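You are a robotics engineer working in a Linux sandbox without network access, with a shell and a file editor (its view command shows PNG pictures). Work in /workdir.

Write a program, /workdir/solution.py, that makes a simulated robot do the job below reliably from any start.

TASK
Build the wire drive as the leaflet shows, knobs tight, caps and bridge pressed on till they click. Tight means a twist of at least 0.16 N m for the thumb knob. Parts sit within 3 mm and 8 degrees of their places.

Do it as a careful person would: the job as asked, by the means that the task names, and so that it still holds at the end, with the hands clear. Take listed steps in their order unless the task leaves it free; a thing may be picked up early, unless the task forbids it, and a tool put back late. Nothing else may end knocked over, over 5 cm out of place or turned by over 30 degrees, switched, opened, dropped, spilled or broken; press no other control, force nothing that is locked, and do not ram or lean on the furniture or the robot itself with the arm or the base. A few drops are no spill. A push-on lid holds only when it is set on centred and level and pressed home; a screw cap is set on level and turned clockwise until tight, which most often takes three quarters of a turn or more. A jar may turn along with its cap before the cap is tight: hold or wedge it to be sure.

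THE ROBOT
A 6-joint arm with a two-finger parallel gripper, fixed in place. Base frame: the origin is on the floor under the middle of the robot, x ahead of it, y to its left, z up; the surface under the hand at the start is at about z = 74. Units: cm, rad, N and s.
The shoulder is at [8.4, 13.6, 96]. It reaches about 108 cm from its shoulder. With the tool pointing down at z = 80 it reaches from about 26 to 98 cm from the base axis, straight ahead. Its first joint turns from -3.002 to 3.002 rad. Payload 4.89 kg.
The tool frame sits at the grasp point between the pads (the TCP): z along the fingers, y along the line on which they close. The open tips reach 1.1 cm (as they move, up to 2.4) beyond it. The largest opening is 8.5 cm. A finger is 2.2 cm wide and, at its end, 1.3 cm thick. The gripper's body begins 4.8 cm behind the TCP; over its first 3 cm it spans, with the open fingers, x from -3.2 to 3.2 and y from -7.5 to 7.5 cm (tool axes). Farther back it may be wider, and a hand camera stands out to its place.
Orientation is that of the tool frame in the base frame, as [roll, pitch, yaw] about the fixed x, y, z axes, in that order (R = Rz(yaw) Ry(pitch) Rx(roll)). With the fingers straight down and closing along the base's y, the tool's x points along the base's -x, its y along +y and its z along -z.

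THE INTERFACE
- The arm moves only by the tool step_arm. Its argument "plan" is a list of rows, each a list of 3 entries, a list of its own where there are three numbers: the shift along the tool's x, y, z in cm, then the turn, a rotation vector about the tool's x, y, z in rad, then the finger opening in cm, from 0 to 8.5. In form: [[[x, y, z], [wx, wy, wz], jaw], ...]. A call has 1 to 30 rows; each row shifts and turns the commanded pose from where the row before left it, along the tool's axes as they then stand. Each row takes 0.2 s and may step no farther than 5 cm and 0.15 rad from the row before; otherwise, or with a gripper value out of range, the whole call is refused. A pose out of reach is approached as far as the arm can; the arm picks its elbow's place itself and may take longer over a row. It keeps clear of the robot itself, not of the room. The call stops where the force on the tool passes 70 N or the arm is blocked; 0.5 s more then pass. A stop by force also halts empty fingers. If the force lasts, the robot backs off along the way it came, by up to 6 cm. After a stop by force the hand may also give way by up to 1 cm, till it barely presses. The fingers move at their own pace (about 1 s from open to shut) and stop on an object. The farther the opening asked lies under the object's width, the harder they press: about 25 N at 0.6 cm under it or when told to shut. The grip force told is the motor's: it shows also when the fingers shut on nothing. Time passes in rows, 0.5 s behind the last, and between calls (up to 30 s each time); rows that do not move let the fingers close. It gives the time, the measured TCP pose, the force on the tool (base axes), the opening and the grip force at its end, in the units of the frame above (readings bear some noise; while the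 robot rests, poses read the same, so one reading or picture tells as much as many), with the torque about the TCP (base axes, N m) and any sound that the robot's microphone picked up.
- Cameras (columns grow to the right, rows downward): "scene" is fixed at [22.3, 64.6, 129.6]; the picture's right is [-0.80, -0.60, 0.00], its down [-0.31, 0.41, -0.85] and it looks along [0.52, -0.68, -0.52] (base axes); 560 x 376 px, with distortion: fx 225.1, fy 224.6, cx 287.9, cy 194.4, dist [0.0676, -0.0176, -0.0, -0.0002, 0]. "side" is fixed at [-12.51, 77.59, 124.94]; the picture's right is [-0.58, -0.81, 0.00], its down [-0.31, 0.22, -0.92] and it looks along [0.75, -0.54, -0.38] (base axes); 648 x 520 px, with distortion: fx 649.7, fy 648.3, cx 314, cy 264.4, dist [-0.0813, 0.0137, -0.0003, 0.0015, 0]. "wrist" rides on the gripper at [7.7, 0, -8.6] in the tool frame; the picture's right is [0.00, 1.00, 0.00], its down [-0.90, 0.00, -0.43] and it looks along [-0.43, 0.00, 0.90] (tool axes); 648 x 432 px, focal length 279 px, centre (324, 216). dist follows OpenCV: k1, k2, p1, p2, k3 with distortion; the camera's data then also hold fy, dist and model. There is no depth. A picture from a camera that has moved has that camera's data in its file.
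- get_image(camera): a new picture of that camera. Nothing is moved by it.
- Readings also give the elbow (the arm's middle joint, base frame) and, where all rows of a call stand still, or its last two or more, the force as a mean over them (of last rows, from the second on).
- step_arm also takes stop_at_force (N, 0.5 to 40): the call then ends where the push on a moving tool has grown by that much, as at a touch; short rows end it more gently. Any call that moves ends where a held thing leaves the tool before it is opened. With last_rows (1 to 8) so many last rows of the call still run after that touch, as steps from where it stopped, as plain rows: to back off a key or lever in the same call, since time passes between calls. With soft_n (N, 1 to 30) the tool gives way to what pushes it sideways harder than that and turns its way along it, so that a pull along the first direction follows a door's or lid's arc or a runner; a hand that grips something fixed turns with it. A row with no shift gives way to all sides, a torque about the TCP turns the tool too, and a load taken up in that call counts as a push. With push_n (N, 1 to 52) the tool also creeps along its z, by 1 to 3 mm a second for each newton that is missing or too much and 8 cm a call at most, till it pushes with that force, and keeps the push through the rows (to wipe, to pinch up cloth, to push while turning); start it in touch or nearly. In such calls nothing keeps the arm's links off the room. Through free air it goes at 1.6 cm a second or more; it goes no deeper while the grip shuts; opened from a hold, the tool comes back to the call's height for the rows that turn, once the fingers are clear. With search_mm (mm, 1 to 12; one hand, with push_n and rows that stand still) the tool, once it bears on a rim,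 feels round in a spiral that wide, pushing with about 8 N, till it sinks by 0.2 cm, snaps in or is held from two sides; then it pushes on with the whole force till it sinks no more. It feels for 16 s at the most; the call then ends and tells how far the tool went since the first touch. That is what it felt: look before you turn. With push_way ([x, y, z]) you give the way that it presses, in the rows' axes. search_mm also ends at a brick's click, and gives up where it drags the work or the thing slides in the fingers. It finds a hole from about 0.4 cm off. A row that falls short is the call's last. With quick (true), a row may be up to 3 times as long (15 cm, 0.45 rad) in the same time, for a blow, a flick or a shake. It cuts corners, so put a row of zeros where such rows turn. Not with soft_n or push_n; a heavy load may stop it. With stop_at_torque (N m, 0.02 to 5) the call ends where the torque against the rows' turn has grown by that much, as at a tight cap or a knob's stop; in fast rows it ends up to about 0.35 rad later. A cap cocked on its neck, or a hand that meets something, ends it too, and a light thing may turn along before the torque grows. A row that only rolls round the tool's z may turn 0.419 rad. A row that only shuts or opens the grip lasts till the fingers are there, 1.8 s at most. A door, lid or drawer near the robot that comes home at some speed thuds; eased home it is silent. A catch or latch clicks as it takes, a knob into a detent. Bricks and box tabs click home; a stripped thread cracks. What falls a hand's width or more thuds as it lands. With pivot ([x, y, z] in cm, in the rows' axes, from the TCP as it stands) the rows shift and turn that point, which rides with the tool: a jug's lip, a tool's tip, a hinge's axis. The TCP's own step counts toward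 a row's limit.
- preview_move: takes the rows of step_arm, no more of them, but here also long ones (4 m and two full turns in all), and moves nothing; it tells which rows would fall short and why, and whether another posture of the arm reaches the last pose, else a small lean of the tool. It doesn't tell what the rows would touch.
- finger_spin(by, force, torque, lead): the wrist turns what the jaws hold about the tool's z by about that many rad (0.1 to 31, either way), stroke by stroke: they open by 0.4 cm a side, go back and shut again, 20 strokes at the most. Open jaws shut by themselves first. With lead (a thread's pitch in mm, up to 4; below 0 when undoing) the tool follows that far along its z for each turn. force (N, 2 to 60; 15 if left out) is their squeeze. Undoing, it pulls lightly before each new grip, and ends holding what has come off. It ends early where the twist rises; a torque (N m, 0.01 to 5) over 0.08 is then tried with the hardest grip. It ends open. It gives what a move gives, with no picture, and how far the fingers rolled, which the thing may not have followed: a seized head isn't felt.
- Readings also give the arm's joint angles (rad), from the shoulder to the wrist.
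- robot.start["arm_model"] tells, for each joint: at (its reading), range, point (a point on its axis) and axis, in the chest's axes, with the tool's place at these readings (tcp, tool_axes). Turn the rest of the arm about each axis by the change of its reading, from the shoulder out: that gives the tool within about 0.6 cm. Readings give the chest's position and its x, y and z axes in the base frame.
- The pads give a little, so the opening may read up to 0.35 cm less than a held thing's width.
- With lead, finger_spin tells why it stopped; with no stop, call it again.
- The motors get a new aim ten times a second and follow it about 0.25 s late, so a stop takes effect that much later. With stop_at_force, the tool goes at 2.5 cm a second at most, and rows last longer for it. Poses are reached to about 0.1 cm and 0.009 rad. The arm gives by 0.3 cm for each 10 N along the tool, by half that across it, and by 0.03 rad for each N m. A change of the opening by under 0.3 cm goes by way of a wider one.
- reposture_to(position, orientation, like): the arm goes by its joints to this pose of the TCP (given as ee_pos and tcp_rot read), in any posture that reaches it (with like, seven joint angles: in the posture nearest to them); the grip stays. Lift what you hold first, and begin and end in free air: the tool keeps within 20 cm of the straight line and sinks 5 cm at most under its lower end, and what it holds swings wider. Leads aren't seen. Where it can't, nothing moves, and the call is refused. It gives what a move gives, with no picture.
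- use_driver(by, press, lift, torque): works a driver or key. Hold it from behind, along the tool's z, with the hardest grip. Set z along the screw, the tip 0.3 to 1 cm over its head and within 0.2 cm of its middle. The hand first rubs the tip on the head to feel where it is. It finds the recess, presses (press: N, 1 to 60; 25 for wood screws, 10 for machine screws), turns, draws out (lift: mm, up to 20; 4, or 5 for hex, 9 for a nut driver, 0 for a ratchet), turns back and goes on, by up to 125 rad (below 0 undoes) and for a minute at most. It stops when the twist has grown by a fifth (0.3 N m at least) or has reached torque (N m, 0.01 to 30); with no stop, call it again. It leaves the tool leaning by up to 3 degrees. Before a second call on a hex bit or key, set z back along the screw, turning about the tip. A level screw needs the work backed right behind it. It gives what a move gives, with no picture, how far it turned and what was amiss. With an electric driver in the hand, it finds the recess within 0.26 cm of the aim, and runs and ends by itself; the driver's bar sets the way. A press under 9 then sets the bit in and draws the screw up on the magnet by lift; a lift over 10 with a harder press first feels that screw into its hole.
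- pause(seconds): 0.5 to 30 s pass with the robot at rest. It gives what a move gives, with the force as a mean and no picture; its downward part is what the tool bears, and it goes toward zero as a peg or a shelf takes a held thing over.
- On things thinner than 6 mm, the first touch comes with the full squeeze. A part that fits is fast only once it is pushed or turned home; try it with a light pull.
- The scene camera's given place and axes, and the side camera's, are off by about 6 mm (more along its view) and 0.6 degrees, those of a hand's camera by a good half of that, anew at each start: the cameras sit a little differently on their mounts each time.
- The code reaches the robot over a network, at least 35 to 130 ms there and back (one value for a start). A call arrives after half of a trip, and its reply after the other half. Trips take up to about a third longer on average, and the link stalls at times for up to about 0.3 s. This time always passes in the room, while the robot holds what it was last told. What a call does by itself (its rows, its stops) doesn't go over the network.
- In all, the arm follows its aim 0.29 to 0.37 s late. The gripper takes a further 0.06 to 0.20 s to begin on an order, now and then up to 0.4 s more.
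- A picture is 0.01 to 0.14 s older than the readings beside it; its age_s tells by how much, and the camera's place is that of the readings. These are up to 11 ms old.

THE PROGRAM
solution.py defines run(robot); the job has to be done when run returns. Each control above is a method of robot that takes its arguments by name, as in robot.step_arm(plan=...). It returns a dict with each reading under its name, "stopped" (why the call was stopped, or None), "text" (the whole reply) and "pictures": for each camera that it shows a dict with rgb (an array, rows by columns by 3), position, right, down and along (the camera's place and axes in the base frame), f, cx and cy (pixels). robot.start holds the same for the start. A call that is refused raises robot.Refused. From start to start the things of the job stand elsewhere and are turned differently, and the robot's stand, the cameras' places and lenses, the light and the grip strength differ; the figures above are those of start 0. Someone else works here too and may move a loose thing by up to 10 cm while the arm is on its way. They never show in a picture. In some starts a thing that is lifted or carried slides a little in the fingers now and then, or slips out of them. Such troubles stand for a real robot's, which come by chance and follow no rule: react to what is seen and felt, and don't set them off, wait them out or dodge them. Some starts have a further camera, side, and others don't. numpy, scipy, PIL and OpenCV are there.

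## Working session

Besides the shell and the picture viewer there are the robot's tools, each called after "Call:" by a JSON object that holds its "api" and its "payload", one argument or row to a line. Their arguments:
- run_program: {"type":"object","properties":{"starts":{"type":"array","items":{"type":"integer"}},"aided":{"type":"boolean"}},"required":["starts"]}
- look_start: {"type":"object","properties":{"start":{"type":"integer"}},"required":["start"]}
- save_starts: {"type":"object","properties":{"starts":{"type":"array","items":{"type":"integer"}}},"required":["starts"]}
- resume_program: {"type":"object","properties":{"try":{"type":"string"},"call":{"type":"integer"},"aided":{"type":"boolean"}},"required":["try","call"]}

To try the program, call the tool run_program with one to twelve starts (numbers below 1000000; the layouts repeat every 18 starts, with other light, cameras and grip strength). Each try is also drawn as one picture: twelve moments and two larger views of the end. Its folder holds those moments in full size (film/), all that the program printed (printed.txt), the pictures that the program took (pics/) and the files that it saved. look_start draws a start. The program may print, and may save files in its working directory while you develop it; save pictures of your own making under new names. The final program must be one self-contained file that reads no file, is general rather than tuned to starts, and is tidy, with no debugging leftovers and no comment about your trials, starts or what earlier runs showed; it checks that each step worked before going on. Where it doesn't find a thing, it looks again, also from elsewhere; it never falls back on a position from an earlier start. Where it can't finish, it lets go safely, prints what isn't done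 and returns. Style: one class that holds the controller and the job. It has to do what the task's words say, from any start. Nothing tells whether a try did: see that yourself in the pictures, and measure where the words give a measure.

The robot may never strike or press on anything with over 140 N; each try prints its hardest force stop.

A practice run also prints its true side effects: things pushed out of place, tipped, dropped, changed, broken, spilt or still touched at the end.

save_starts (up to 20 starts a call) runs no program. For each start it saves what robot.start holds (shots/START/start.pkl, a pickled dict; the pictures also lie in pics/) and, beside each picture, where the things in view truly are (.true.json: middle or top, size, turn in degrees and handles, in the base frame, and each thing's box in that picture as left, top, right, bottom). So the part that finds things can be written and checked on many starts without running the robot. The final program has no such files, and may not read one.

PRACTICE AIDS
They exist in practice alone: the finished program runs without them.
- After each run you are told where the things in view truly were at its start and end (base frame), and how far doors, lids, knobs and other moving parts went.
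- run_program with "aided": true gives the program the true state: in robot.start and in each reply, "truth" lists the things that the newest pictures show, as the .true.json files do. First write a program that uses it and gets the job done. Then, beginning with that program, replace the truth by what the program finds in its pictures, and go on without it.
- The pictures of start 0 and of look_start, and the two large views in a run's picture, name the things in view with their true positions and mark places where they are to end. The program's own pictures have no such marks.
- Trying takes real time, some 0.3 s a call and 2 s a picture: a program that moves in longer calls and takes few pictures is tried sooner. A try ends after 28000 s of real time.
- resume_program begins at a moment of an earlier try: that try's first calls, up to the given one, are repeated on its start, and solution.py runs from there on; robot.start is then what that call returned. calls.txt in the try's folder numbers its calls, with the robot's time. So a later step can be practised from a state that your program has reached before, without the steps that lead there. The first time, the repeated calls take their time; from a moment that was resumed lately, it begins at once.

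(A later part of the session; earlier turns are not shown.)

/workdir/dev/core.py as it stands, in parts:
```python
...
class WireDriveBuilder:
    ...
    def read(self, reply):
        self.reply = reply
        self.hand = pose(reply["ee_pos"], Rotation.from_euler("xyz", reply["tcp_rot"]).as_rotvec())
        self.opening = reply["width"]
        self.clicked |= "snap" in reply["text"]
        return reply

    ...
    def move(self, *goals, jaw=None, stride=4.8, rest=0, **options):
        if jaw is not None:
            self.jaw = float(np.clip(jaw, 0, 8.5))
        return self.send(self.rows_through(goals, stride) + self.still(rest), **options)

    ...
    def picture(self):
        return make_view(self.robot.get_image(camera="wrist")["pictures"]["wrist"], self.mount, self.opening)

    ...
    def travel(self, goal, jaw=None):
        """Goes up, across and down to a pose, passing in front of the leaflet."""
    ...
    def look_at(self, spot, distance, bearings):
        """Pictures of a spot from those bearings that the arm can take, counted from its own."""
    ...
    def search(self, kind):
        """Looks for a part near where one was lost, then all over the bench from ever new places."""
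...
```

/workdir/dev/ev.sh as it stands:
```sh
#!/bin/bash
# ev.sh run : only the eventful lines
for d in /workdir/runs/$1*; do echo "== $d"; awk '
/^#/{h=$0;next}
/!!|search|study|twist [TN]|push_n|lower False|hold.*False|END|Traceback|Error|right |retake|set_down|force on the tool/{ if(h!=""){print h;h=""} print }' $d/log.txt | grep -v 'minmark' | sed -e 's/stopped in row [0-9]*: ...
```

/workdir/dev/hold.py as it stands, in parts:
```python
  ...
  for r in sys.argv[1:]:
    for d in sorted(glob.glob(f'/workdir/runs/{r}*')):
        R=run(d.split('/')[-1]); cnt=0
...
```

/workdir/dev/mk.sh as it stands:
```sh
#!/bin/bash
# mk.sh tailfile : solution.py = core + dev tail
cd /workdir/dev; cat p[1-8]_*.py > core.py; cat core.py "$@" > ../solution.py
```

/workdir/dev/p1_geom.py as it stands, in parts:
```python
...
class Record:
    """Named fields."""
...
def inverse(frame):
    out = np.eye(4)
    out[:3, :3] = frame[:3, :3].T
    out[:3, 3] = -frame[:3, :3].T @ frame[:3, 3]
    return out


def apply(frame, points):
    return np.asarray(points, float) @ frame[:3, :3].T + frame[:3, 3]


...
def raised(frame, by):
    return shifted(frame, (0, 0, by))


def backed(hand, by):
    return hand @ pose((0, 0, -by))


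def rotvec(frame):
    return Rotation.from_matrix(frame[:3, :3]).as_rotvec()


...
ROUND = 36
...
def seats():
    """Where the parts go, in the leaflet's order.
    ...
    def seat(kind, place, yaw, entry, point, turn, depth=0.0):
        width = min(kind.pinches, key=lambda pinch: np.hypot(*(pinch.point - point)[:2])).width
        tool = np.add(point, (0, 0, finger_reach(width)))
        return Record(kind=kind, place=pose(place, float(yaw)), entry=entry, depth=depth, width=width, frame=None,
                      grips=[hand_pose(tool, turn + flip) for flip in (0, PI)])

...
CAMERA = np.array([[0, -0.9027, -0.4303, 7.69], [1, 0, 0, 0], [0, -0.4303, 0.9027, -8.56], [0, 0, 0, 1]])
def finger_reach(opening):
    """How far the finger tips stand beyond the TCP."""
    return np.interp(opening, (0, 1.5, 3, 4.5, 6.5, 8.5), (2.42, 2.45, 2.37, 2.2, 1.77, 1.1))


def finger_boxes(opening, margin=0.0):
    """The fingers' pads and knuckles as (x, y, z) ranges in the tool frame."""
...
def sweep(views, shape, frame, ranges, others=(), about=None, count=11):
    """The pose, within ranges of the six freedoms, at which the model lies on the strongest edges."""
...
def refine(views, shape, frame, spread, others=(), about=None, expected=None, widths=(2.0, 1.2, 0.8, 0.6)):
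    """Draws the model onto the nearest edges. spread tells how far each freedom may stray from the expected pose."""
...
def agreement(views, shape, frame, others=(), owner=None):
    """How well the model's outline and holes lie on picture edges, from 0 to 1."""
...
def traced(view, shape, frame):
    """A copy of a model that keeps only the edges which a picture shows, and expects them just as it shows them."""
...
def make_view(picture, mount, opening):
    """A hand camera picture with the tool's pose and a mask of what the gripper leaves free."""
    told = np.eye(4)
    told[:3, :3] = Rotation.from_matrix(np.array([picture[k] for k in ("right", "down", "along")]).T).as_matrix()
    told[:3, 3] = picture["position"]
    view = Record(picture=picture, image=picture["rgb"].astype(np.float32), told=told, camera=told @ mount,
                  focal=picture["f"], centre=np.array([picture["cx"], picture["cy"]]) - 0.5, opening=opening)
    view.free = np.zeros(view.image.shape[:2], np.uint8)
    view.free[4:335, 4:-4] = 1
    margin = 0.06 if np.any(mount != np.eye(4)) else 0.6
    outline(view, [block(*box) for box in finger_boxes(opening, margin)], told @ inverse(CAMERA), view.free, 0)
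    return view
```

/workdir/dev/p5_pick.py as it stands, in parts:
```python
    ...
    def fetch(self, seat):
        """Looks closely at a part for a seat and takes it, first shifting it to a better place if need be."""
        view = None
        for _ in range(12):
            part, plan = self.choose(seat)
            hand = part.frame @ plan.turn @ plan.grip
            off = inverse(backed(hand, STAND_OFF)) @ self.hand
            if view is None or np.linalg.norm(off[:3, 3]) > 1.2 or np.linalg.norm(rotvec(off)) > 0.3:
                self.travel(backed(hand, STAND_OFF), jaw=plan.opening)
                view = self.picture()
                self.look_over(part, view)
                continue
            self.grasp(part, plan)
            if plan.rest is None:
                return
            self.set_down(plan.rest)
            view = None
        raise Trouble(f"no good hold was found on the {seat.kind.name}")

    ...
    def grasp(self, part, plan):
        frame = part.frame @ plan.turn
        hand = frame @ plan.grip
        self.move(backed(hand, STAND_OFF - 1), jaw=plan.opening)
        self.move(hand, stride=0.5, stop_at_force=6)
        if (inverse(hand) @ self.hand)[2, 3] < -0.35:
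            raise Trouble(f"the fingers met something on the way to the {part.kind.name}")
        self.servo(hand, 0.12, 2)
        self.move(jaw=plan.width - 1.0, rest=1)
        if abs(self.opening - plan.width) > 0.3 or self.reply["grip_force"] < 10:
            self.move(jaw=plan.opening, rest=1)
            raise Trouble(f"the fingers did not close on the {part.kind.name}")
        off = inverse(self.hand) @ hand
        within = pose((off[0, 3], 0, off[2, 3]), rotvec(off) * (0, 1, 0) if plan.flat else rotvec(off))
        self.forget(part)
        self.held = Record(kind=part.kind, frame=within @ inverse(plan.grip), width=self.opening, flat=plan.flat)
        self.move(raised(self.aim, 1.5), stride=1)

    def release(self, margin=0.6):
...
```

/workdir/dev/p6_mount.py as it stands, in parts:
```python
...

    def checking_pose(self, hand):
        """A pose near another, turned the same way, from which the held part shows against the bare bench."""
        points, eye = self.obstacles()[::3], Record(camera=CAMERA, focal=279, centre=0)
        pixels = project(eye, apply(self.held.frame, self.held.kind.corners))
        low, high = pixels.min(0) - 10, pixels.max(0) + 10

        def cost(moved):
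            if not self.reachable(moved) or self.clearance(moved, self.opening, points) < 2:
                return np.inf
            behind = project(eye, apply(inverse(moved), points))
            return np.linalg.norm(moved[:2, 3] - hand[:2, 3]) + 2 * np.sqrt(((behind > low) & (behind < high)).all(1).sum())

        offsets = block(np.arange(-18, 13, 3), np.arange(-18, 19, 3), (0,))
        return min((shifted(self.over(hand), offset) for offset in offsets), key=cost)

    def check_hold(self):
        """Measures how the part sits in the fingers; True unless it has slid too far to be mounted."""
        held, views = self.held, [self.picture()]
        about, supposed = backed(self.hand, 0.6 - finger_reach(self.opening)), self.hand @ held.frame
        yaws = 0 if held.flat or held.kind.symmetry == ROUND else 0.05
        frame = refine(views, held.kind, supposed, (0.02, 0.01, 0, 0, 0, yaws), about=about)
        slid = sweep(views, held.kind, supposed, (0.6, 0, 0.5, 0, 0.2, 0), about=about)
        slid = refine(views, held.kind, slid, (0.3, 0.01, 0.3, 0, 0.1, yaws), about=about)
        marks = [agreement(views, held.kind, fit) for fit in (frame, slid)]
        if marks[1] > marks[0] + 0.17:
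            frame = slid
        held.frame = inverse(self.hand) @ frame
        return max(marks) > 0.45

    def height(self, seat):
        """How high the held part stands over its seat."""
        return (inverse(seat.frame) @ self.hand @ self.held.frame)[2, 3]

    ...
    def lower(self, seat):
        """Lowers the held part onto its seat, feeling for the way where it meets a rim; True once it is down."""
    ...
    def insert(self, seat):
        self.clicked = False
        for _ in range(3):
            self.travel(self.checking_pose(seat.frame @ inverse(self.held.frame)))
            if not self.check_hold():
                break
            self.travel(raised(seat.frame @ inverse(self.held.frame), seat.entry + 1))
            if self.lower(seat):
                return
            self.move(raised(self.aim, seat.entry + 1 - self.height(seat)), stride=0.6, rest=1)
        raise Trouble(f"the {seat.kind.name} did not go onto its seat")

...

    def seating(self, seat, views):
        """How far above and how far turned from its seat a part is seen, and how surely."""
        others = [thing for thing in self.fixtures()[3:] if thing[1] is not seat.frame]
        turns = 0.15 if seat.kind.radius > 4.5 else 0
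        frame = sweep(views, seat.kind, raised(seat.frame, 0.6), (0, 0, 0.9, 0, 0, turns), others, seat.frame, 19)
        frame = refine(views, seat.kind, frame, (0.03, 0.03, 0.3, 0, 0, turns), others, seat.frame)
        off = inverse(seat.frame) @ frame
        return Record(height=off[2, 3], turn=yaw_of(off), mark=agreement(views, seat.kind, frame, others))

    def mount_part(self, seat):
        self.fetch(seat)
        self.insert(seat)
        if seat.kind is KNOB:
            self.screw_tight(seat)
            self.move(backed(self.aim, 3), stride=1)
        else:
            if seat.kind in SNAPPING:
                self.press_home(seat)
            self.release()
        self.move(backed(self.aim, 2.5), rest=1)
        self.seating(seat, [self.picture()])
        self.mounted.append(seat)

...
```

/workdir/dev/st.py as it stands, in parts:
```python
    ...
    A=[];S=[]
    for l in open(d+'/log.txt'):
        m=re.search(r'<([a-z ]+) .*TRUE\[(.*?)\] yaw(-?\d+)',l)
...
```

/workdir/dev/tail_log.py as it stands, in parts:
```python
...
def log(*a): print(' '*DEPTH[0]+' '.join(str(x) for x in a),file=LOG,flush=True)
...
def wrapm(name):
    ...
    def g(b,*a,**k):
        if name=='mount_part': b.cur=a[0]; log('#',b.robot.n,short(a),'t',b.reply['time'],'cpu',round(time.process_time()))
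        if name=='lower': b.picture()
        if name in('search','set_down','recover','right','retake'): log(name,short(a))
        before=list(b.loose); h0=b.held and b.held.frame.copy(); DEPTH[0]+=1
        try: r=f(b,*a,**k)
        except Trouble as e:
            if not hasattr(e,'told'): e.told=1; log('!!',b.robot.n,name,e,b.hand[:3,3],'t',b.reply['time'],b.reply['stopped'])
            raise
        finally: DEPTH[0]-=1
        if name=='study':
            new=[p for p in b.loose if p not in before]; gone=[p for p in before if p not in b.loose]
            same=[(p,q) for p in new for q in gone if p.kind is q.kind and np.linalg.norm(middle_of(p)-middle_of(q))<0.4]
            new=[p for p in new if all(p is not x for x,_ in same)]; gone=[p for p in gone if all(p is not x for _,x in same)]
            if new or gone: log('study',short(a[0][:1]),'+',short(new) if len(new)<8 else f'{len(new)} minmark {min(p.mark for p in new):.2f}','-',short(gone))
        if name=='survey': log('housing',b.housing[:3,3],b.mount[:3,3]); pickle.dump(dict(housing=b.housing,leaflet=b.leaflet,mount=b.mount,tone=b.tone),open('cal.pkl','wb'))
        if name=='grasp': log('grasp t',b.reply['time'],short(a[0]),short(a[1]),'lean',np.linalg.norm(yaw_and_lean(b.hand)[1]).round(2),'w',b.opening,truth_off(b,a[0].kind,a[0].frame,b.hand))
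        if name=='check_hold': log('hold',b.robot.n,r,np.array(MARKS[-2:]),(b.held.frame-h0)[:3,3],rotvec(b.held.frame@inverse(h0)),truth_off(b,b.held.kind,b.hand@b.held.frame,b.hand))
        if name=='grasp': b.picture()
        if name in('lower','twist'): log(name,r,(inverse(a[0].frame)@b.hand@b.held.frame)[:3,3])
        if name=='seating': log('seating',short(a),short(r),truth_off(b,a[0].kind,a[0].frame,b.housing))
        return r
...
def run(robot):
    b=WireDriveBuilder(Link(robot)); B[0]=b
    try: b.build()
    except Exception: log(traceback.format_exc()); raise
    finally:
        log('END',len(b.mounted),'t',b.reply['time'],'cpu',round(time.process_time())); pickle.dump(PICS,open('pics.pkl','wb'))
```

```bash
cd /workdir/dev; python - <<'E'
def sub(f,a,b):
    s=open(f).read(); assert s.count(a)==1,(f,a,s.count(a)); open(f,'w').write(s.replace(a,b))
s=open('p6_mount.py').read()
a=s.index('    def checking_pose'); b=s.index('    def height')
s=s[:a]+'''    def check_hold(self):
        """Measures how far the part has slid down in the fingers; False if it no longer sits as it was taken."""
        held, view = self.held, self.picture()
        about, supposed = backed(view.hand, 0.6 - finger_reach(self.opening)), view.hand @ held.frame
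        yaw = 0 if held.flat or held.kind.symmetry == ROUND else 0.02
        tilt = 0.06 if held.kind.radius > 3 else 0
        slid = sweep([view], held.shape, raised(supposed, -0.4), (0, 0, 0.6, 0, tilt, 0), about=about, count=17)
        fits = [refine([view], held.shape, supposed, (0.005, 0.01, 0.01, 0, 0, yaw), about=about),
                refine([view], held.shape, slid, (0.005, 0.01, 0.3, 0, tilt / 6, yaw), about=about)]
        marks = [agreement([view], held.shape, fit) for fit in fits]
        held.frame = inverse(view.hand) @ fits[int(marks[1] > marks[0] + 0.17)]
        return max(marks) > 0.45

'''+s[b:]
open('p6_mount.py','w').write(s)
sub('p6_mount.py','''        for _ in range(3):
            self.travel(self.checking_pose(seat.frame @ inverse(self.held.frame)))
            if not self.check_hold():
                break
            self.travel(raised(seat.frame @ inverse(self.held.frame), seat.entry + 1))
            if self.lower(seat):''','''        self.travel(raised(seat.frame @ inverse(self.held.frame), seat.entry + 1.5))
        for _ in range(3):
            if not self.check_hold():
                break
            if self.lower(seat):''')
sub('p5_pick.py','''        self.move(raised(self.aim, 1.5), stride=1)
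''','''        view = self.picture()
        self.held.shape = traced(view, part.kind, view.hand @ self.held.frame)
        self.move(raised(self.aim, 1.5), stride=1)
''')
sub('p1_geom.py','''    view = Record(picture=picture, image=picture["rgb"].astype(np.float32), told=told, camera=told @ mount,
                  focal=picture["f"], centre=np.array([picture["cx"], picture["cy"]]) - 0.5, opening=opening)''',
'''    view = Record(picture=picture, image=picture["rgb"].astype(np.float32), told=told, camera=told @ mount,
                  hand=told @ inverse(CAMERA), opening=opening, focal=picture["f"],
                  centre=np.array([picture["cx"], picture["cy"]]) - 0.5)''')
sub('p1_geom.py','''finger_boxes(opening, margin)], told @ inverse(CAMERA), view.free, 0)''','''finger_boxes(opening, margin)], view.hand, view.free, 0)''')
sub('tail_log.py',"        if name=='grasp': b.picture()\n","")
sub('tail_log.py',"        if name=='lower': b.picture()\n","")
sub('tail_log.py',"'w',b.opening,truth_off","'w',b.opening,b.reply['grip_force'],truth_off")
E
bash mk.sh tail_log.py
cat > u8.py <<'E'
from hold import *
import re
R=run('012_start21')
D=np.array([np.r_[(o:=G.inverse(R.pics[n]['hand'])@R.view(n).hand)[:3,3],G.rotvec(o)] for n in list(R.pics)[10:60]]); print(np.median(D,0).round(4),D.std(0).round(4))
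def seating(seat,views,others):
    kind=seat.kind; lean=0.12 if kind.radius>4.5 else 0
    frame=G.sweep(views,kind,G.raised(seat.frame,0.3),(0,0,0.6,0,lean,lean),others,seat.frame,13)
    frame=G.refine(views,kind,frame,(0.03,0.03,0.3,0.02,max(lean,0.02),lean),others,seat.frame)
    f0=G.refine(views,kind,seat.frame,(0.02,0.02,0.02,0,0,0.01),others,seat.frame)
    off=G.inverse(seat.frame)@frame
    return G.apply(off,kind.middle)-kind.middle,np.degrees(G.rotvec(off)),G.agreement(views,kind,frame,others),G.agreement(views,kind,f0,others)
for r in sys.argv[1:]:
  for d in sorted(glob.glob(f'/workdir/runs/{r}*')):
    R=run(d.split('/')[-1]); S=G.seats(); done=[]
    for s in S: s.frame=R.cal['housing']@s.place
    L=[l for l in open(d+'/log.txt') if 'seating' in l]
    for s,l in zip(S,L):
        n=int(re.search(r'pic(\d+)',l)[1])
        a,b,m,m0=seating(s,[R.view(n)],done); done.append((s.kind,s.frame))
        if m0<0.72 or np.abs(a).max()>0.13 or np.abs(b).max()>1.5 or not l.strip().endswith('tilt0'): print(d[-7:],n,s.kind.name,a.round(2),b.round(0),round(m,2),round(m0,2),l[l.find('TRUE'):].strip())
E
python u8.py 011_start18 012
```

```text
[-0.008 -0.014  0.005  0.     0.     0.001] [0.025 0.019 0.018 0.001 0.001 0.001]
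start18 100 drive roll [ 0.03  0.01 -0.15] [-0.  1. -0.] 0.89 0.81 TRUE[-0.01 -0.06  0.02] yaw-0 tilt0
start18 216 right red arm [-0.06 -0.2   0.31] [-2. -3. -3.] 0.81 0.58 TRUE[-0.1  -0.2   0.33] yaw-4 tilt4
start18 285 pressure roll [-0.02 -0.03  0.61] [ 1. -0. -0.] 0.37 0.29 TRUE[-0.1  -0.08  0.32] yaw0 tilt4
start18 326 yellow cap [-0.05 -0.05  0.58] [ 1. -1. -0.] 0.6 0.3 TRUE[-0.2  -0.08  0.32] yaw0 tilt4
start18 363 tensioner [-0.11  0.01  0.67] [ 0. -4.  0.] 0.86 0.73 TRUE[-0.    0.03  0.47] yaw1 tilt4
start20 50 inlet guide [-0.07 -0.09 -0.14] [ 2. -2. -0.] 0.82 0.7 TRUE[-0.03 -0.1   0.07] yaw0 tilt0
start20 157 drive roll [ 0.01  0.01 -0.15] [-0.  0.  0.] 0.79 0.73 TRUE[-0.05 -0.08  0.07] yaw0 tilt0
start20 186 thumb knob [-0.01 -0.01 -0.12] [ 0. -0.  0.] 0.79 0.71 TRUE[-0.05  0.02  0.05] yaw0 tilt0
start20 427 tensioner [-0.09  0.09  0.5 ] [ 0. -3.  1.] 0.85 0.83 TRUE[-0.05  0.01  0.12] yaw1 tilt0
start21 62 inlet guide [ 0.01 -0.08 -0.07] [ 2.  1. -0.] 0.85 0.68 TRUE[ 0.   -0.05  0.01] yaw-0 tilt0
start21 85 middle guide [ 0.02 -0.1   0.02] [2. 0. 0.] 0.93 0.64 TRUE[-0.02 -0.05  0.01] yaw-0 tilt0
start21 103 outlet guide [0.   0.08 0.01] [-2.  0.  0.] 0.88 0.76 TRUE[-0.04 -0.05  0.01] yaw-0 tilt0
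start21 410 tensioner [-0.08  0.01  0.44] [ 1. -3.  0.] 0.82 0.8 TRUE[-0.12  0.04  0.06] yaw1 tilt0
start23 67 middle guide [-0.01 -0.05 -0.01] [ 1. -0.  0.] 0.42 0.36 TRUE[-0.5  -0.1   0.26] yaw4 tilt30
start23 101 outlet guide [ 0.03  0.   -0.11] [-1.  1. -2.] 0.56 0.42 TRUE[-0.02 -0.12  0.06] yaw-0 tilt0
```

```bash
cd /workdir/dev; python - <<'E'
def sub(f,a,b):
    s=open(f).read(); assert s.count(a)==1,(f,a,s.count(a)); open(f,'w').write(s.replace(a,b))
s=open('p6_mount.py').read()
a=s.index('    def seating'); b=s.index('    def mount_part')
s=s[:a]+'''    def seating(self, seat, views):
        """Where a part is seen near its seat, how surely, and whether that is its place."""
        kind, others = seat.kind, [(other.kind, other.frame) for other in self.mounted if other is not seat]
        lean = 0.12 if kind.radius > 4.5 else 0
        frame = sweep(views, kind, raised(seat.frame, 0.3), (0, 0, 0.6, 0, lean, lean), others, seat.frame, 13)
        frame = refine(views, kind, frame, (0.03, 0.03, 0.3, 0.02, max(lean, 0.02), lean), others, seat.frame)
        off = np.linalg.norm(apply(frame, kind.middle) - apply(seat.frame, kind.middle))
        mark = agreement(views, kind, frame, others)
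        return Record(frame=frame, mark=mark, off=off, good=mark > 0.6 and off < 0.22)

    def inspect(self, seat):
        """Looks at a part on its seat, and also from two sides if it is long or seems amiss."""
        views = [self.picture()]
        seen = self.seating(seat, views)
        if seen.good and seat.kind.radius < 4.5:
            return seen
        return self.seating(seat, views + self.look_at(apply(seen.frame, seat.kind.middle), 19, (-1.1, 1.1)))

'''+s[b:]
open('p6_mount.py','w').write(s)
sub('p6_mount.py','''        self.seating(seat, [self.picture()])
''','''        self.inspect(seat)
''')
sub('ev.sh','|right |retake|set_down|','|retake|mark=0.[0-5]|off=0.[2-9]|off=[1-9]|hold.*\\] \\[.* 0\\.[2-9][0-9]*\\] \\[|')
E
bash mk.sh tail_log.py
```

```text
(no output)
```

Call:
{"api": "run_program", "payload": {
  "starts": [22,23,24,25,26,27,28,29],
  "aided": true
}}

```text
start 22: the program ran to its end; ended at 1044 s after 414 calls; force stops 0; side effects: none; picture: runs/013_start22/film.png
truly, at the start (base frame, cm): inlet guide middle [41.5, 23.4, 75.3], turned 123.0 degrees; middle guide middle [69.8, 6.4, 75.3], turned 54.0 degrees; outlet guide middle [72.5, -32.8, 75.3], turned -5.0 degrees; drive roll middle [46.9, 40.2, 74.6], turned 169.0 degrees; left red arm middle [66.8, 17.6, 75.7], turned -110.0 degrees; pressure roll middle [62.2, 38.7, 74.6], turned 179.0 degrees; tensioner middle [43.2, 65.5, 74.9], turned 90.0 degrees; drive roll middle [56.1, -16.0, 74.6], turned -76.0 degrees; right red arm middle [79.3, -22.8, 75.7], turned -64.0 degrees; pressure roll middle [69.5, -9.5, 74.6], turned 80.0 degrees; tensioner middle [56.1, -30.3, 74.9], turned 169.0 degrees; thumb knob middle [49.9, 14.1, 75.0], turned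 -108.0 degrees; yellow cap middle [51.7, 37.6, 74.6], turned 95.0 degrees; thumb knob middle [61.8, -13.1, 75.0], turned 159.0 degrees; yellow cap middle [47.0, 3.4, 74.6], turned -166.0 degrees; green bridge middle [64.8, 30.8, 74.8], turned -75.0 degrees
truly, at the end (base frame, cm): inlet guide middle [56.7, 19.9, 78.3], turned -90.0 degrees; middle guide middle [56.7, 10.0, 78.3], turned 90.0 degrees; outlet guide middle [56.7, 0.1, 78.3], turned 90.0 degrees; drive roll middle [54.6, 14.5, 78.6], turned 155.0 degrees; left red arm middle [59.2, 15.0, 78.7], turned -90.0 degrees; pressure roll middle [58.8, 5.4, 78.6], turned 71.0 degrees; tensioner middle [59.3, 1.3, 79.6], turned -91.0 degrees; drive roll middle [54.7, 5.5, 78.6], turned -30.0 degrees; right red arm middle [59.3, 5.0, 78.7], turned -90.0 degrees; pressure roll middle [58.8, 14.5, 78.6], turned 53.0 degrees; tensioner middle [59.3, 18.6, 79.6], turned -90.0 degrees; thumb knob middle [54.6, 5.5, 80.2], turned -122.0 degrees; yellow cap middle [58.8, 5.5, 79.9], turned -5.0 degrees; thumb knob middle [54.7, 14.5, 80.2], turned 74.0 degrees; yellow cap middle [58.8, 14.5, 79.9], turned -76.0 degrees; green bridge middle [59.5, 10.0, 79.7], turned -90.0 degrees
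the drive roll slipped out of the fingers
the drive roll slipped out of the fingers
the left red arm slipped out of the fingers

start 23: the program ran to its end; ended at 1021 s after 416 calls; force stops 0; side effects: none; picture: runs/013_start23/film.png
truly, at the start (base frame, cm): inlet guide middle [77.6, 49.5, 75.3], turned 178.0 degrees; middle guide middle [64.0, 7.4, 75.3], turned 52.0 degrees; outlet guide middle [70.2, 16.8, 75.3], turned 115.0 degrees; drive roll middle [63.1, 54.9, 74.6], turned 158.0 degrees; left red arm middle [68.1, 77.3, 75.7], turned 152.0 degrees; pressure roll middle [57.0, 77.2, 74.6], turned 108.0 degrees; tensioner middle [59.5, 66.2, 74.9], turned 44.0 degrees; drive roll middle [54.2, 32.0, 74.6], turned -79.0 degrees; right red arm middle [72.8, 5.5, 75.7], turned -36.0 degrees; pressure roll middle [49.7, 16.9, 74.6], turned -64.0 degrees; tensioner middle [52.2, 2.4, 74.9], turned -146.0 degrees; thumb knob middle [78.0, 67.4, 75.0], turned -73.0 degrees; yellow cap middle [68.7, 29.9, 74.6], turned 104.0 degrees; thumb knob middle [51.7, 24.5, 75.0], turned -163.0 degrees; yellow cap middle [49.4, -13.5, 74.6], turned -24.0 degrees; green bridge middle [73.0, 37.1, 74.8], turned 104.0 degrees
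truly, at the end (base frame, cm): inlet guide middle [61.7, 34.9, 78.3], turned -90.0 degrees; middle guide middle [61.7, 25.0, 78.3], turned 90.0 degrees; outlet guide middle [61.7, 15.1, 78.3], turned 90.0 degrees; drive roll middle [59.6, 29.5, 78.6], turned 151.0 degrees; left red arm middle [64.3, 30.0, 78.7], turned -90.0 degrees; pressure roll middle [63.8, 20.5, 78.6], turned 111.0 degrees; tensioner middle [64.3, 16.3, 79.6], turned -90.0 degrees; drive roll middle [59.7, 20.5, 78.6], turned -28.0 degrees; right red arm middle [64.2, 20.0, 78.7], turned -90.0 degrees; pressure roll middle [63.8, 29.5, 78.6], turned -105.0 degrees; tensioner middle [64.3, 33.6, 79.6], turned -90.0 degrees; thumb knob middle [59.7, 20.5, 80.2], turned -117.0 degrees; yellow cap middle [63.8, 20.5, 79.9], turned 154.0 degrees; thumb knob middle [59.7, 29.5, 80.2], turned 94.0 degrees; yellow cap middle [63.8, 29.5, 79.9], turned 96.0 degrees; green bridge middle [64.5, 25.0, 79.7], turned 90.0 degrees
the drive roll slipped out of the fingers

start 24: the program ran to its end; ended at 407 s after 175 calls; force stops 0; side effects: none; picture: runs/013_start24/film.png
truly, at the start (base frame, cm): inlet guide middle [65.2, 27.6, 75.3], turned -122.0 degrees; middle guide middle [82.6, 7.9, 75.3], turned 151.0 degrees; outlet guide middle [69.3, -27.5, 75.3], turned 26.0 degrees; drive roll middle [73.8, 30.3, 74.6], turned -74.0 degrees; left red arm middle [54.5, 22.7, 75.7], turned -153.0 degrees; pressure roll middle [60.2, 46.3, 74.6], turned 97.0 degrees; tensioner middle [76.6, 39.8, 74.9], turned -106.0 degrees; drive roll middle [87.0, -23.7, 74.6], turned -126.0 degrees; right red arm middle [58.7, -3.5, 75.7], turned 91.0 degrees; pressure roll middle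 [66.7, -14.1, 74.6], turned 97.0 degrees; tensioner middle [50.4, -39.5, 74.9], turned 2.0 degrees; thumb knob middle [59.7, 52.2, 75.0], turned 156.0 degrees; yellow cap middle [72.6, 24.7, 74.6], turned 71.0 degrees; thumb knob middle [57.5, -31.2, 75.0], turned 96.0 degrees; yellow cap middle [73.8, -21.2, 74.6], turned -150.0 degrees; green bridge middle [53.3, 5.3, 74.8], turned 5.0 degrees
truly, at the end (base frame, cm): inlet guide middle [66.7, 14.9, 78.3], turned -90.0 degrees; middle guide middle [66.7, 5.0, 78.3], turned 90.0 degrees; outlet guide middle [69.3, -27.5, 75.3], turned 26.0 degrees; drive roll middle [73.8, 30.3, 74.6], turned -74.0 degrees; left red arm middle [54.5, 22.7, 75.7], turned -153.0 degrees; pressure roll middle [60.2, 46.3, 74.6], turned 97.0 degrees; tensioner middle [76.6, 39.8, 74.9], turned -106.0 degrees; drive roll middle [87.0, -23.7, 74.6], turned -126.0 degrees; right red arm middle [58.7, -3.5, 75.7], turned 91.0 degrees; pressure roll middle [66.7, -14.1, 74.6], turned 97.0 degrees; tensioner middle [50.4, -39.5, 74.9], turned 2.0 degrees; thumb knob middle [59.7, 52.2, 75.0], turned 156.0 degrees; yellow cap middle [72.6, 24.7, 74.6], turned 71.0 degrees; thumb knob middle [57.5, -31.2, 75.0], turned 96.0 degrees; yellow cap middle [73.8, -21.2, 74.6], turned -150.0 degrees; green bridge middle [53.3, 5.3, 74.8], turned 5.0 degrees
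no outlet guide was found
no outlet guide was found
no outlet guide was found

start 25: the program ran to its end; ended at 959 s after 386 calls; force stops 0; side effects: none; picture: runs/013_start25/film.png
truly, at the start (base frame, cm): inlet guide middle [68.1, 73.1, 75.3], turned 71.0 degrees; middle guide middle [76.1, 19.4, 75.3], turned 67.0 degrees; outlet guide middle [56.6, -5.2, 75.3], turned 156.0 degrees; drive roll middle [84.4, 50.5, 74.6], turned -176.0 degrees; left red arm middle [70.9, 56.9, 75.7], turned -77.0 degrees; pressure roll middle [74.0, 27.9, 74.6], turned -41.0 degrees; tensioner middle [61.3, 71.1, 74.9], turned 2.0 degrees; drive roll middle [44.1, -15.0, 74.6], turned 73.0 degrees; right red arm middle [79.2, -16.3, 75.7], turned 165.0 degrees; pressure roll middle [76.7, -1.3, 74.6], turned 31.0 degrees; tensioner middle [63.1, -27.8, 74.9], turned -17.0 degrees; thumb knob middle [69.3, 42.2, 75.0], turned 131.0 degrees; yellow cap middle [51.8, 54.0, 74.6], turned -41.0 degrees; thumb knob middle [70.1, 5.0, 75.0], turned -100.0 degrees; yellow cap middle [69.0, -7.1, 74.6], turned 53.0 degrees; green bridge middle [43.1, 61.7, 74.8], turned 131.0 degrees
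truly, at the end (base frame, cm): inlet guide middle [61.7, 24.9, 78.3], turned -90.0 degrees; middle guide middle [61.7, 15.0, 78.3], turned 90.0 degrees; outlet guide middle [61.7, 5.1, 78.3], turned 90.0 degrees; drive roll middle [59.6, 10.5, 78.6], turned 86.0 degrees; left red arm middle [64.2, 20.0, 78.7], turned -90.0 degrees; pressure roll middle [63.7, 19.5, 78.6], turned -87.0 degrees; tensioner middle [64.3, 6.4, 79.6], turned -90.0 degrees; drive roll middle [59.6, 19.5, 78.6], turned 150.0 degrees; right red arm middle [64.2, 10.0, 78.7], turned -91.0 degrees; pressure roll middle [63.8, 10.5, 78.6], turned -38.0 degrees; tensioner middle [64.3, 23.6, 79.6], turned -90.0 degrees; thumb knob middle [59.7, 10.5, 80.2], turned 58.0 degrees; yellow cap middle [63.7, 10.5, 79.9], turned -151.0 degrees; thumb knob middle [59.7, 19.5, 80.2], turned -116.0 degrees; yellow cap middle [63.7, 19.5, 79.9], turned 153.0 degrees; green bridge middle [64.5, 15.0, 79.7], turned 90.0 degrees
the fingers did not close on the drive roll

start 26: the program ran to its end; ended at 328 s after 134 calls; force stops 0; side effects: none; picture: runs/013_start26/film.png
truly, at the start (base frame, cm): inlet guide middle [71.6, 38.3, 75.3], turned 100.0 degrees; middle guide middle [70.6, -38.6, 75.3], turned 31.0 degrees; outlet guide middle [53.9, -19.2, 75.3], turned -67.0 degrees; drive roll middle [78.4, 15.5, 74.6], turned 141.0 degrees; left red arm middle [70.8, 47.4, 75.7], turned -162.0 degrees; pressure roll middle [49.3, 24.8, 74.6], turned 105.0 degrees; tensioner middle [80.0, 59.3, 74.9], turned 62.0 degrees; drive roll middle [60.9, -8.7, 74.6], turned 51.0 degrees; right red arm middle [76.8, -22.2, 75.7], turned -104.0 degrees; pressure roll middle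 [75.5, -8.2, 74.6], turned -150.0 degrees; tensioner middle [69.7, -22.6, 74.9], turned -164.0 degrees; thumb knob middle [50.8, 46.7, 75.0], turned -36.0 degrees; yellow cap middle [60.1, 21.9, 74.6], turned 171.0 degrees; thumb knob middle [90.8, -15.3, 75.0], turned 175.0 degrees; green bridge middle [54.5, 3.4, 74.8], turned -124.0 degrees
truly, at the end (base frame, cm): inlet guide middle [66.7, 19.9, 78.3], turned -90.0 degrees; middle guide middle [67.6, -28.1, 74.6], turned 60.0 degrees; outlet guide middle [53.9, -19.2, 75.3], turned -67.0 degrees; drive roll middle [78.4, 15.5, 74.6], turned 141.0 degrees; left red arm middle [70.8, 47.4, 75.7], turned -162.0 degrees; pressure roll middle [49.3, 24.8, 74.6], turned 105.0 degrees; tensioner middle [80.0, 59.3, 74.9], turned 62.0 degrees; drive roll middle [60.9, -8.7, 74.6], turned 51.0 degrees; right red arm middle [76.8, -22.2, 75.7], turned -104.0 degrees; pressure roll middle [75.5, -8.2, 74.6], turned -150.0 degrees; tensioner middle [69.8, -22.5, 74.9], turned -164.0 degrees; thumb knob middle [50.8, 46.7, 75.0], turned -36.0 degrees; yellow cap middle [60.1, 21.9, 74.6], turned 171.0 degrees; thumb knob middle [90.8, -15.3, 75.0], turned 175.0 degrees; green bridge middle [54.5, 3.4, 74.8], turned -124.0 degrees
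the middle guide slipped out of the fingers
no middle guide was found
no middle guide was found

start 27: the program ran to its end; ended at 756 s after 235 calls; force stops 0; side effects: none; picture: runs/013_start27/film.png
truly, at the start (base frame, cm): inlet guide middle [74.8, 39.6, 75.3], turned 59.0 degrees; middle guide middle [78.5, -5.2, 75.3], turned -155.0 degrees; outlet guide middle [56.2, 9.8, 75.3], turned -165.0 degrees; drive roll middle [80.6, 6.5, 74.6], turned 179.0 degrees; left red arm middle [80.6, 58.5, 75.7], turned 37.0 degrees; pressure roll middle [80.9, 28.1, 74.6], turned -90.0 degrees; tensioner middle [55.7, 55.0, 74.9], turned -120.0 degrees; drive roll middle [89.0, -19.4, 74.6], turned 109.0 degrees; right red arm middle [59.7, -9.3, 75.7], turned 133.0 degrees; pressure roll middle [69.0, -19.5, 74.6], turned 9.0 degrees; tensioner middle [51.7, -31.1, 74.9], turned -133.0 degrees; thumb knob middle [65.0, 41.8, 75.0], turned -21.0 degrees; yellow cap middle [54.6, 35.5, 74.6], turned -6.0 degrees; thumb knob middle [67.5, -28.3, 75.0], turned 134.0 degrees; yellow cap middle [75.3, 1.5, 74.6], turned 177.0 degrees; green bridge middle [74.5, 20.4, 74.8], turned -61.0 degrees
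truly, at the end (base frame, cm): inlet guide middle [66.7, 24.9, 78.3], turned -90.0 degrees; middle guide middle [66.7, 15.0, 78.3], turned -90.0 degrees; outlet guide middle [66.7, 5.1, 78.3], turned 90.0 degrees; drive roll middle [64.7, 19.5, 78.6], turned -150.0 degrees; left red arm middle [69.1, 20.0, 78.7], turned -89.0 degrees; pressure roll middle [80.9, 28.1, 74.6], turned -90.0 degrees; tensioner middle [55.7, 55.0, 74.9], turned -120.0 degrees; drive roll middle [64.7, 10.5, 78.6], turned 146.0 degrees; right red arm middle [69.2, 10.0, 78.7], turned -90.0 degrees; pressure roll middle [69.0, -19.5, 74.6], turned 9.0 degrees; tensioner middle [51.7, -31.1, 74.9], turned -133.0 degrees; thumb knob middle [64.7, 19.5, 80.2], turned -124.0 degrees; yellow cap middle [54.6, 35.5, 74.6], turned -6.0 degrees; thumb knob middle [64.7, 10.5, 80.2], turned 118.0 degrees; yellow cap middle [75.3, 1.5, 74.6], turned 177.0 degrees; green bridge middle [74.5, 20.4, 74.8], turned -61.0 degrees
the green bridge lies where the fingers cannot take it
the green bridge lies where the fingers cannot take it
the green bridge lies where the fingers cannot take it

start 28: the program ran to its end; ended at 384 s after 184 calls; force stops 0; side effects: none; picture: runs/013_start28/film.png
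truly, at the start (base frame, cm): inlet guide middle [57.9, 59.4, 75.3], turned -3.0 degrees; middle guide middle [54.7, 4.5, 75.3], turned 74.0 degrees; outlet guide middle [62.3, -38.3, 75.3], turned -169.0 degrees; drive roll middle [70.4, 12.4, 74.6], turned 107.0 degrees; left red arm middle [88.5, 48.1, 75.7], turned 77.0 degrees; pressure roll middle [45.5, 11.9, 74.6], turned 141.0 degrees; tensioner middle [58.0, 45.2, 74.9], turned 45.0 degrees; drive roll middle [71.5, 24.2, 74.6], turned 105.0 degrees; right red arm middle [77.4, -14.9, 75.7], turned 160.0 degrees; pressure roll middle [58.0, -11.6, 74.6], turned 150.0 degrees; tensioner middle [49.0, -26.0, 74.9], turned -179.0 degrees; thumb knob middle [73.6, 32.0, 75.0], turned -141.0 degrees; yellow cap middle [55.6, 55.5, 74.6], turned -128.0 degrees; thumb knob middle [45.7, -15.1, 75.0], turned 43.0 degrees; yellow cap middle [64.2, -26.2, 74.6], turned -102.0 degrees; green bridge middle [69.0, 35.7, 74.8], turned 102.0 degrees
truly, at the end (base frame, cm): inlet guide middle [61.7, 19.9, 78.3], turned -90.0 degrees; middle guide middle [61.7, 10.0, 78.3], turned 90.0 degrees; outlet guide middle [62.3, -38.3, 75.3], turned -169.0 degrees; drive roll middle [70.4, 12.4, 74.6], turned 107.0 degrees; left red arm middle [88.5, 48.1, 75.7], turned 77.0 degrees; pressure roll middle [45.5, 11.9, 74.6], turned 141.0 degrees; tensioner middle [58.0, 45.2, 74.9], turned 45.0 degrees; drive roll middle [71.5, 24.2, 74.6], turned 105.0 degrees; right red arm middle [77.4, -14.9, 75.7], turned 160.0 degrees; pressure roll middle [58.0, -11.6, 74.6], turned 150.0 degrees; tensioner middle [49.0, -26.0, 74.9], turned -179.0 degrees; thumb knob middle [73.6, 32.0, 75.0], turned -141.0 degrees; yellow cap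 middle [55.6, 55.5, 74.6], turned -128.0 degrees; thumb knob middle [45.7, -15.1, 75.0], turned 43.0 degrees; yellow cap middle [64.2, -26.2, 74.6], turned -102.0 degrees; green bridge middle [69.0, 35.7, 74.8], turned 102.0 degrees
no outlet guide was found
no outlet guide was found
no outlet guide was found

start 29: the program ran to its end; ended at 1326 s after 591 calls; force stops 0; side effects: none; picture: runs/013_start29/film.png
truly, at the start (base frame, cm): inlet guide middle [82.2, 35.0, 75.3], turned 88.0 degrees; middle guide middle [74.1, -6.9, 75.3], turned 113.0 degrees; outlet guide middle [76.2, -24.3, 75.3], turned 116.0 degrees; drive roll middle [65.8, 43.5, 74.6], turned -171.0 degrees; left red arm middle [45.5, 24.7, 75.7], turned 150.0 degrees; pressure roll middle [71.6, 44.5, 74.6], turned 88.0 degrees; tensioner middle [54.1, 37.6, 74.9], turned 120.0 degrees; drive roll middle [74.8, 21.0, 74.6], turned -27.0 degrees; right red arm middle [48.9, 2.3, 75.7], turned -51.0 degrees; pressure roll middle [85.3, -25.0, 74.6], turned 78.0 degrees; tensioner middle [60.4, -19.8, 74.9], turned 106.0 degrees; thumb knob middle [74.0, 71.0, 75.0], turned 89.0 degrees; yellow cap middle [70.6, 55.0, 74.6], turned 103.0 degrees; thumb knob middle [82.2, -2.1, 75.0], turned 25.0 degrees; yellow cap middle [80.8, 4.8, 74.6], turned 56.0 degrees; green bridge middle [53.9, 46.9, 74.8], turned 165.0 degrees
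truly, at the end (base frame, cm): inlet guide middle [66.7, 24.9, 78.3], turned -90.0 degrees; middle guide middle [66.7, 15.0, 78.3], turned 90.0 degrees; outlet guide middle [66.7, 5.1, 78.3], turned 89.0 degrees; drive roll middle [64.6, 19.5, 78.6], turned 88.0 degrees; left red arm middle [69.2, 20.0, 78.7], turned -90.0 degrees; pressure roll middle [68.8, 19.5, 78.6], turned 21.0 degrees; tensioner middle [45.2, 26.7, 74.9], turned 119.0 degrees; right red arm middle [69.2, 10.0, 78.7], turned -89.0 degrees; pressure roll middle [68.8, 10.5, 78.6], turned 28.0 degrees; tensioner middle [69.3, 23.6, 79.6], turned -90.0 degrees; thumb knob middle [64.7, 10.5, 80.2], turned 34.0 degrees; yellow cap middle [68.8, 10.5, 79.9], turned 3.0 degrees; thumb knob middle [64.7, 19.5, 80.2], turned 111.0 degrees; yellow cap middle [68.8, 19.5, 79.9], turned 136.0 degrees; green bridge middle [69.5, 15.0, 79.7], turned 90.0 degrees
the drive roll did not go onto its seat
the fingers did not close on the left red arm
no good hold was found on the tensioner
no good hold was found on the tensioner
no good hold was found on the tensioner
```

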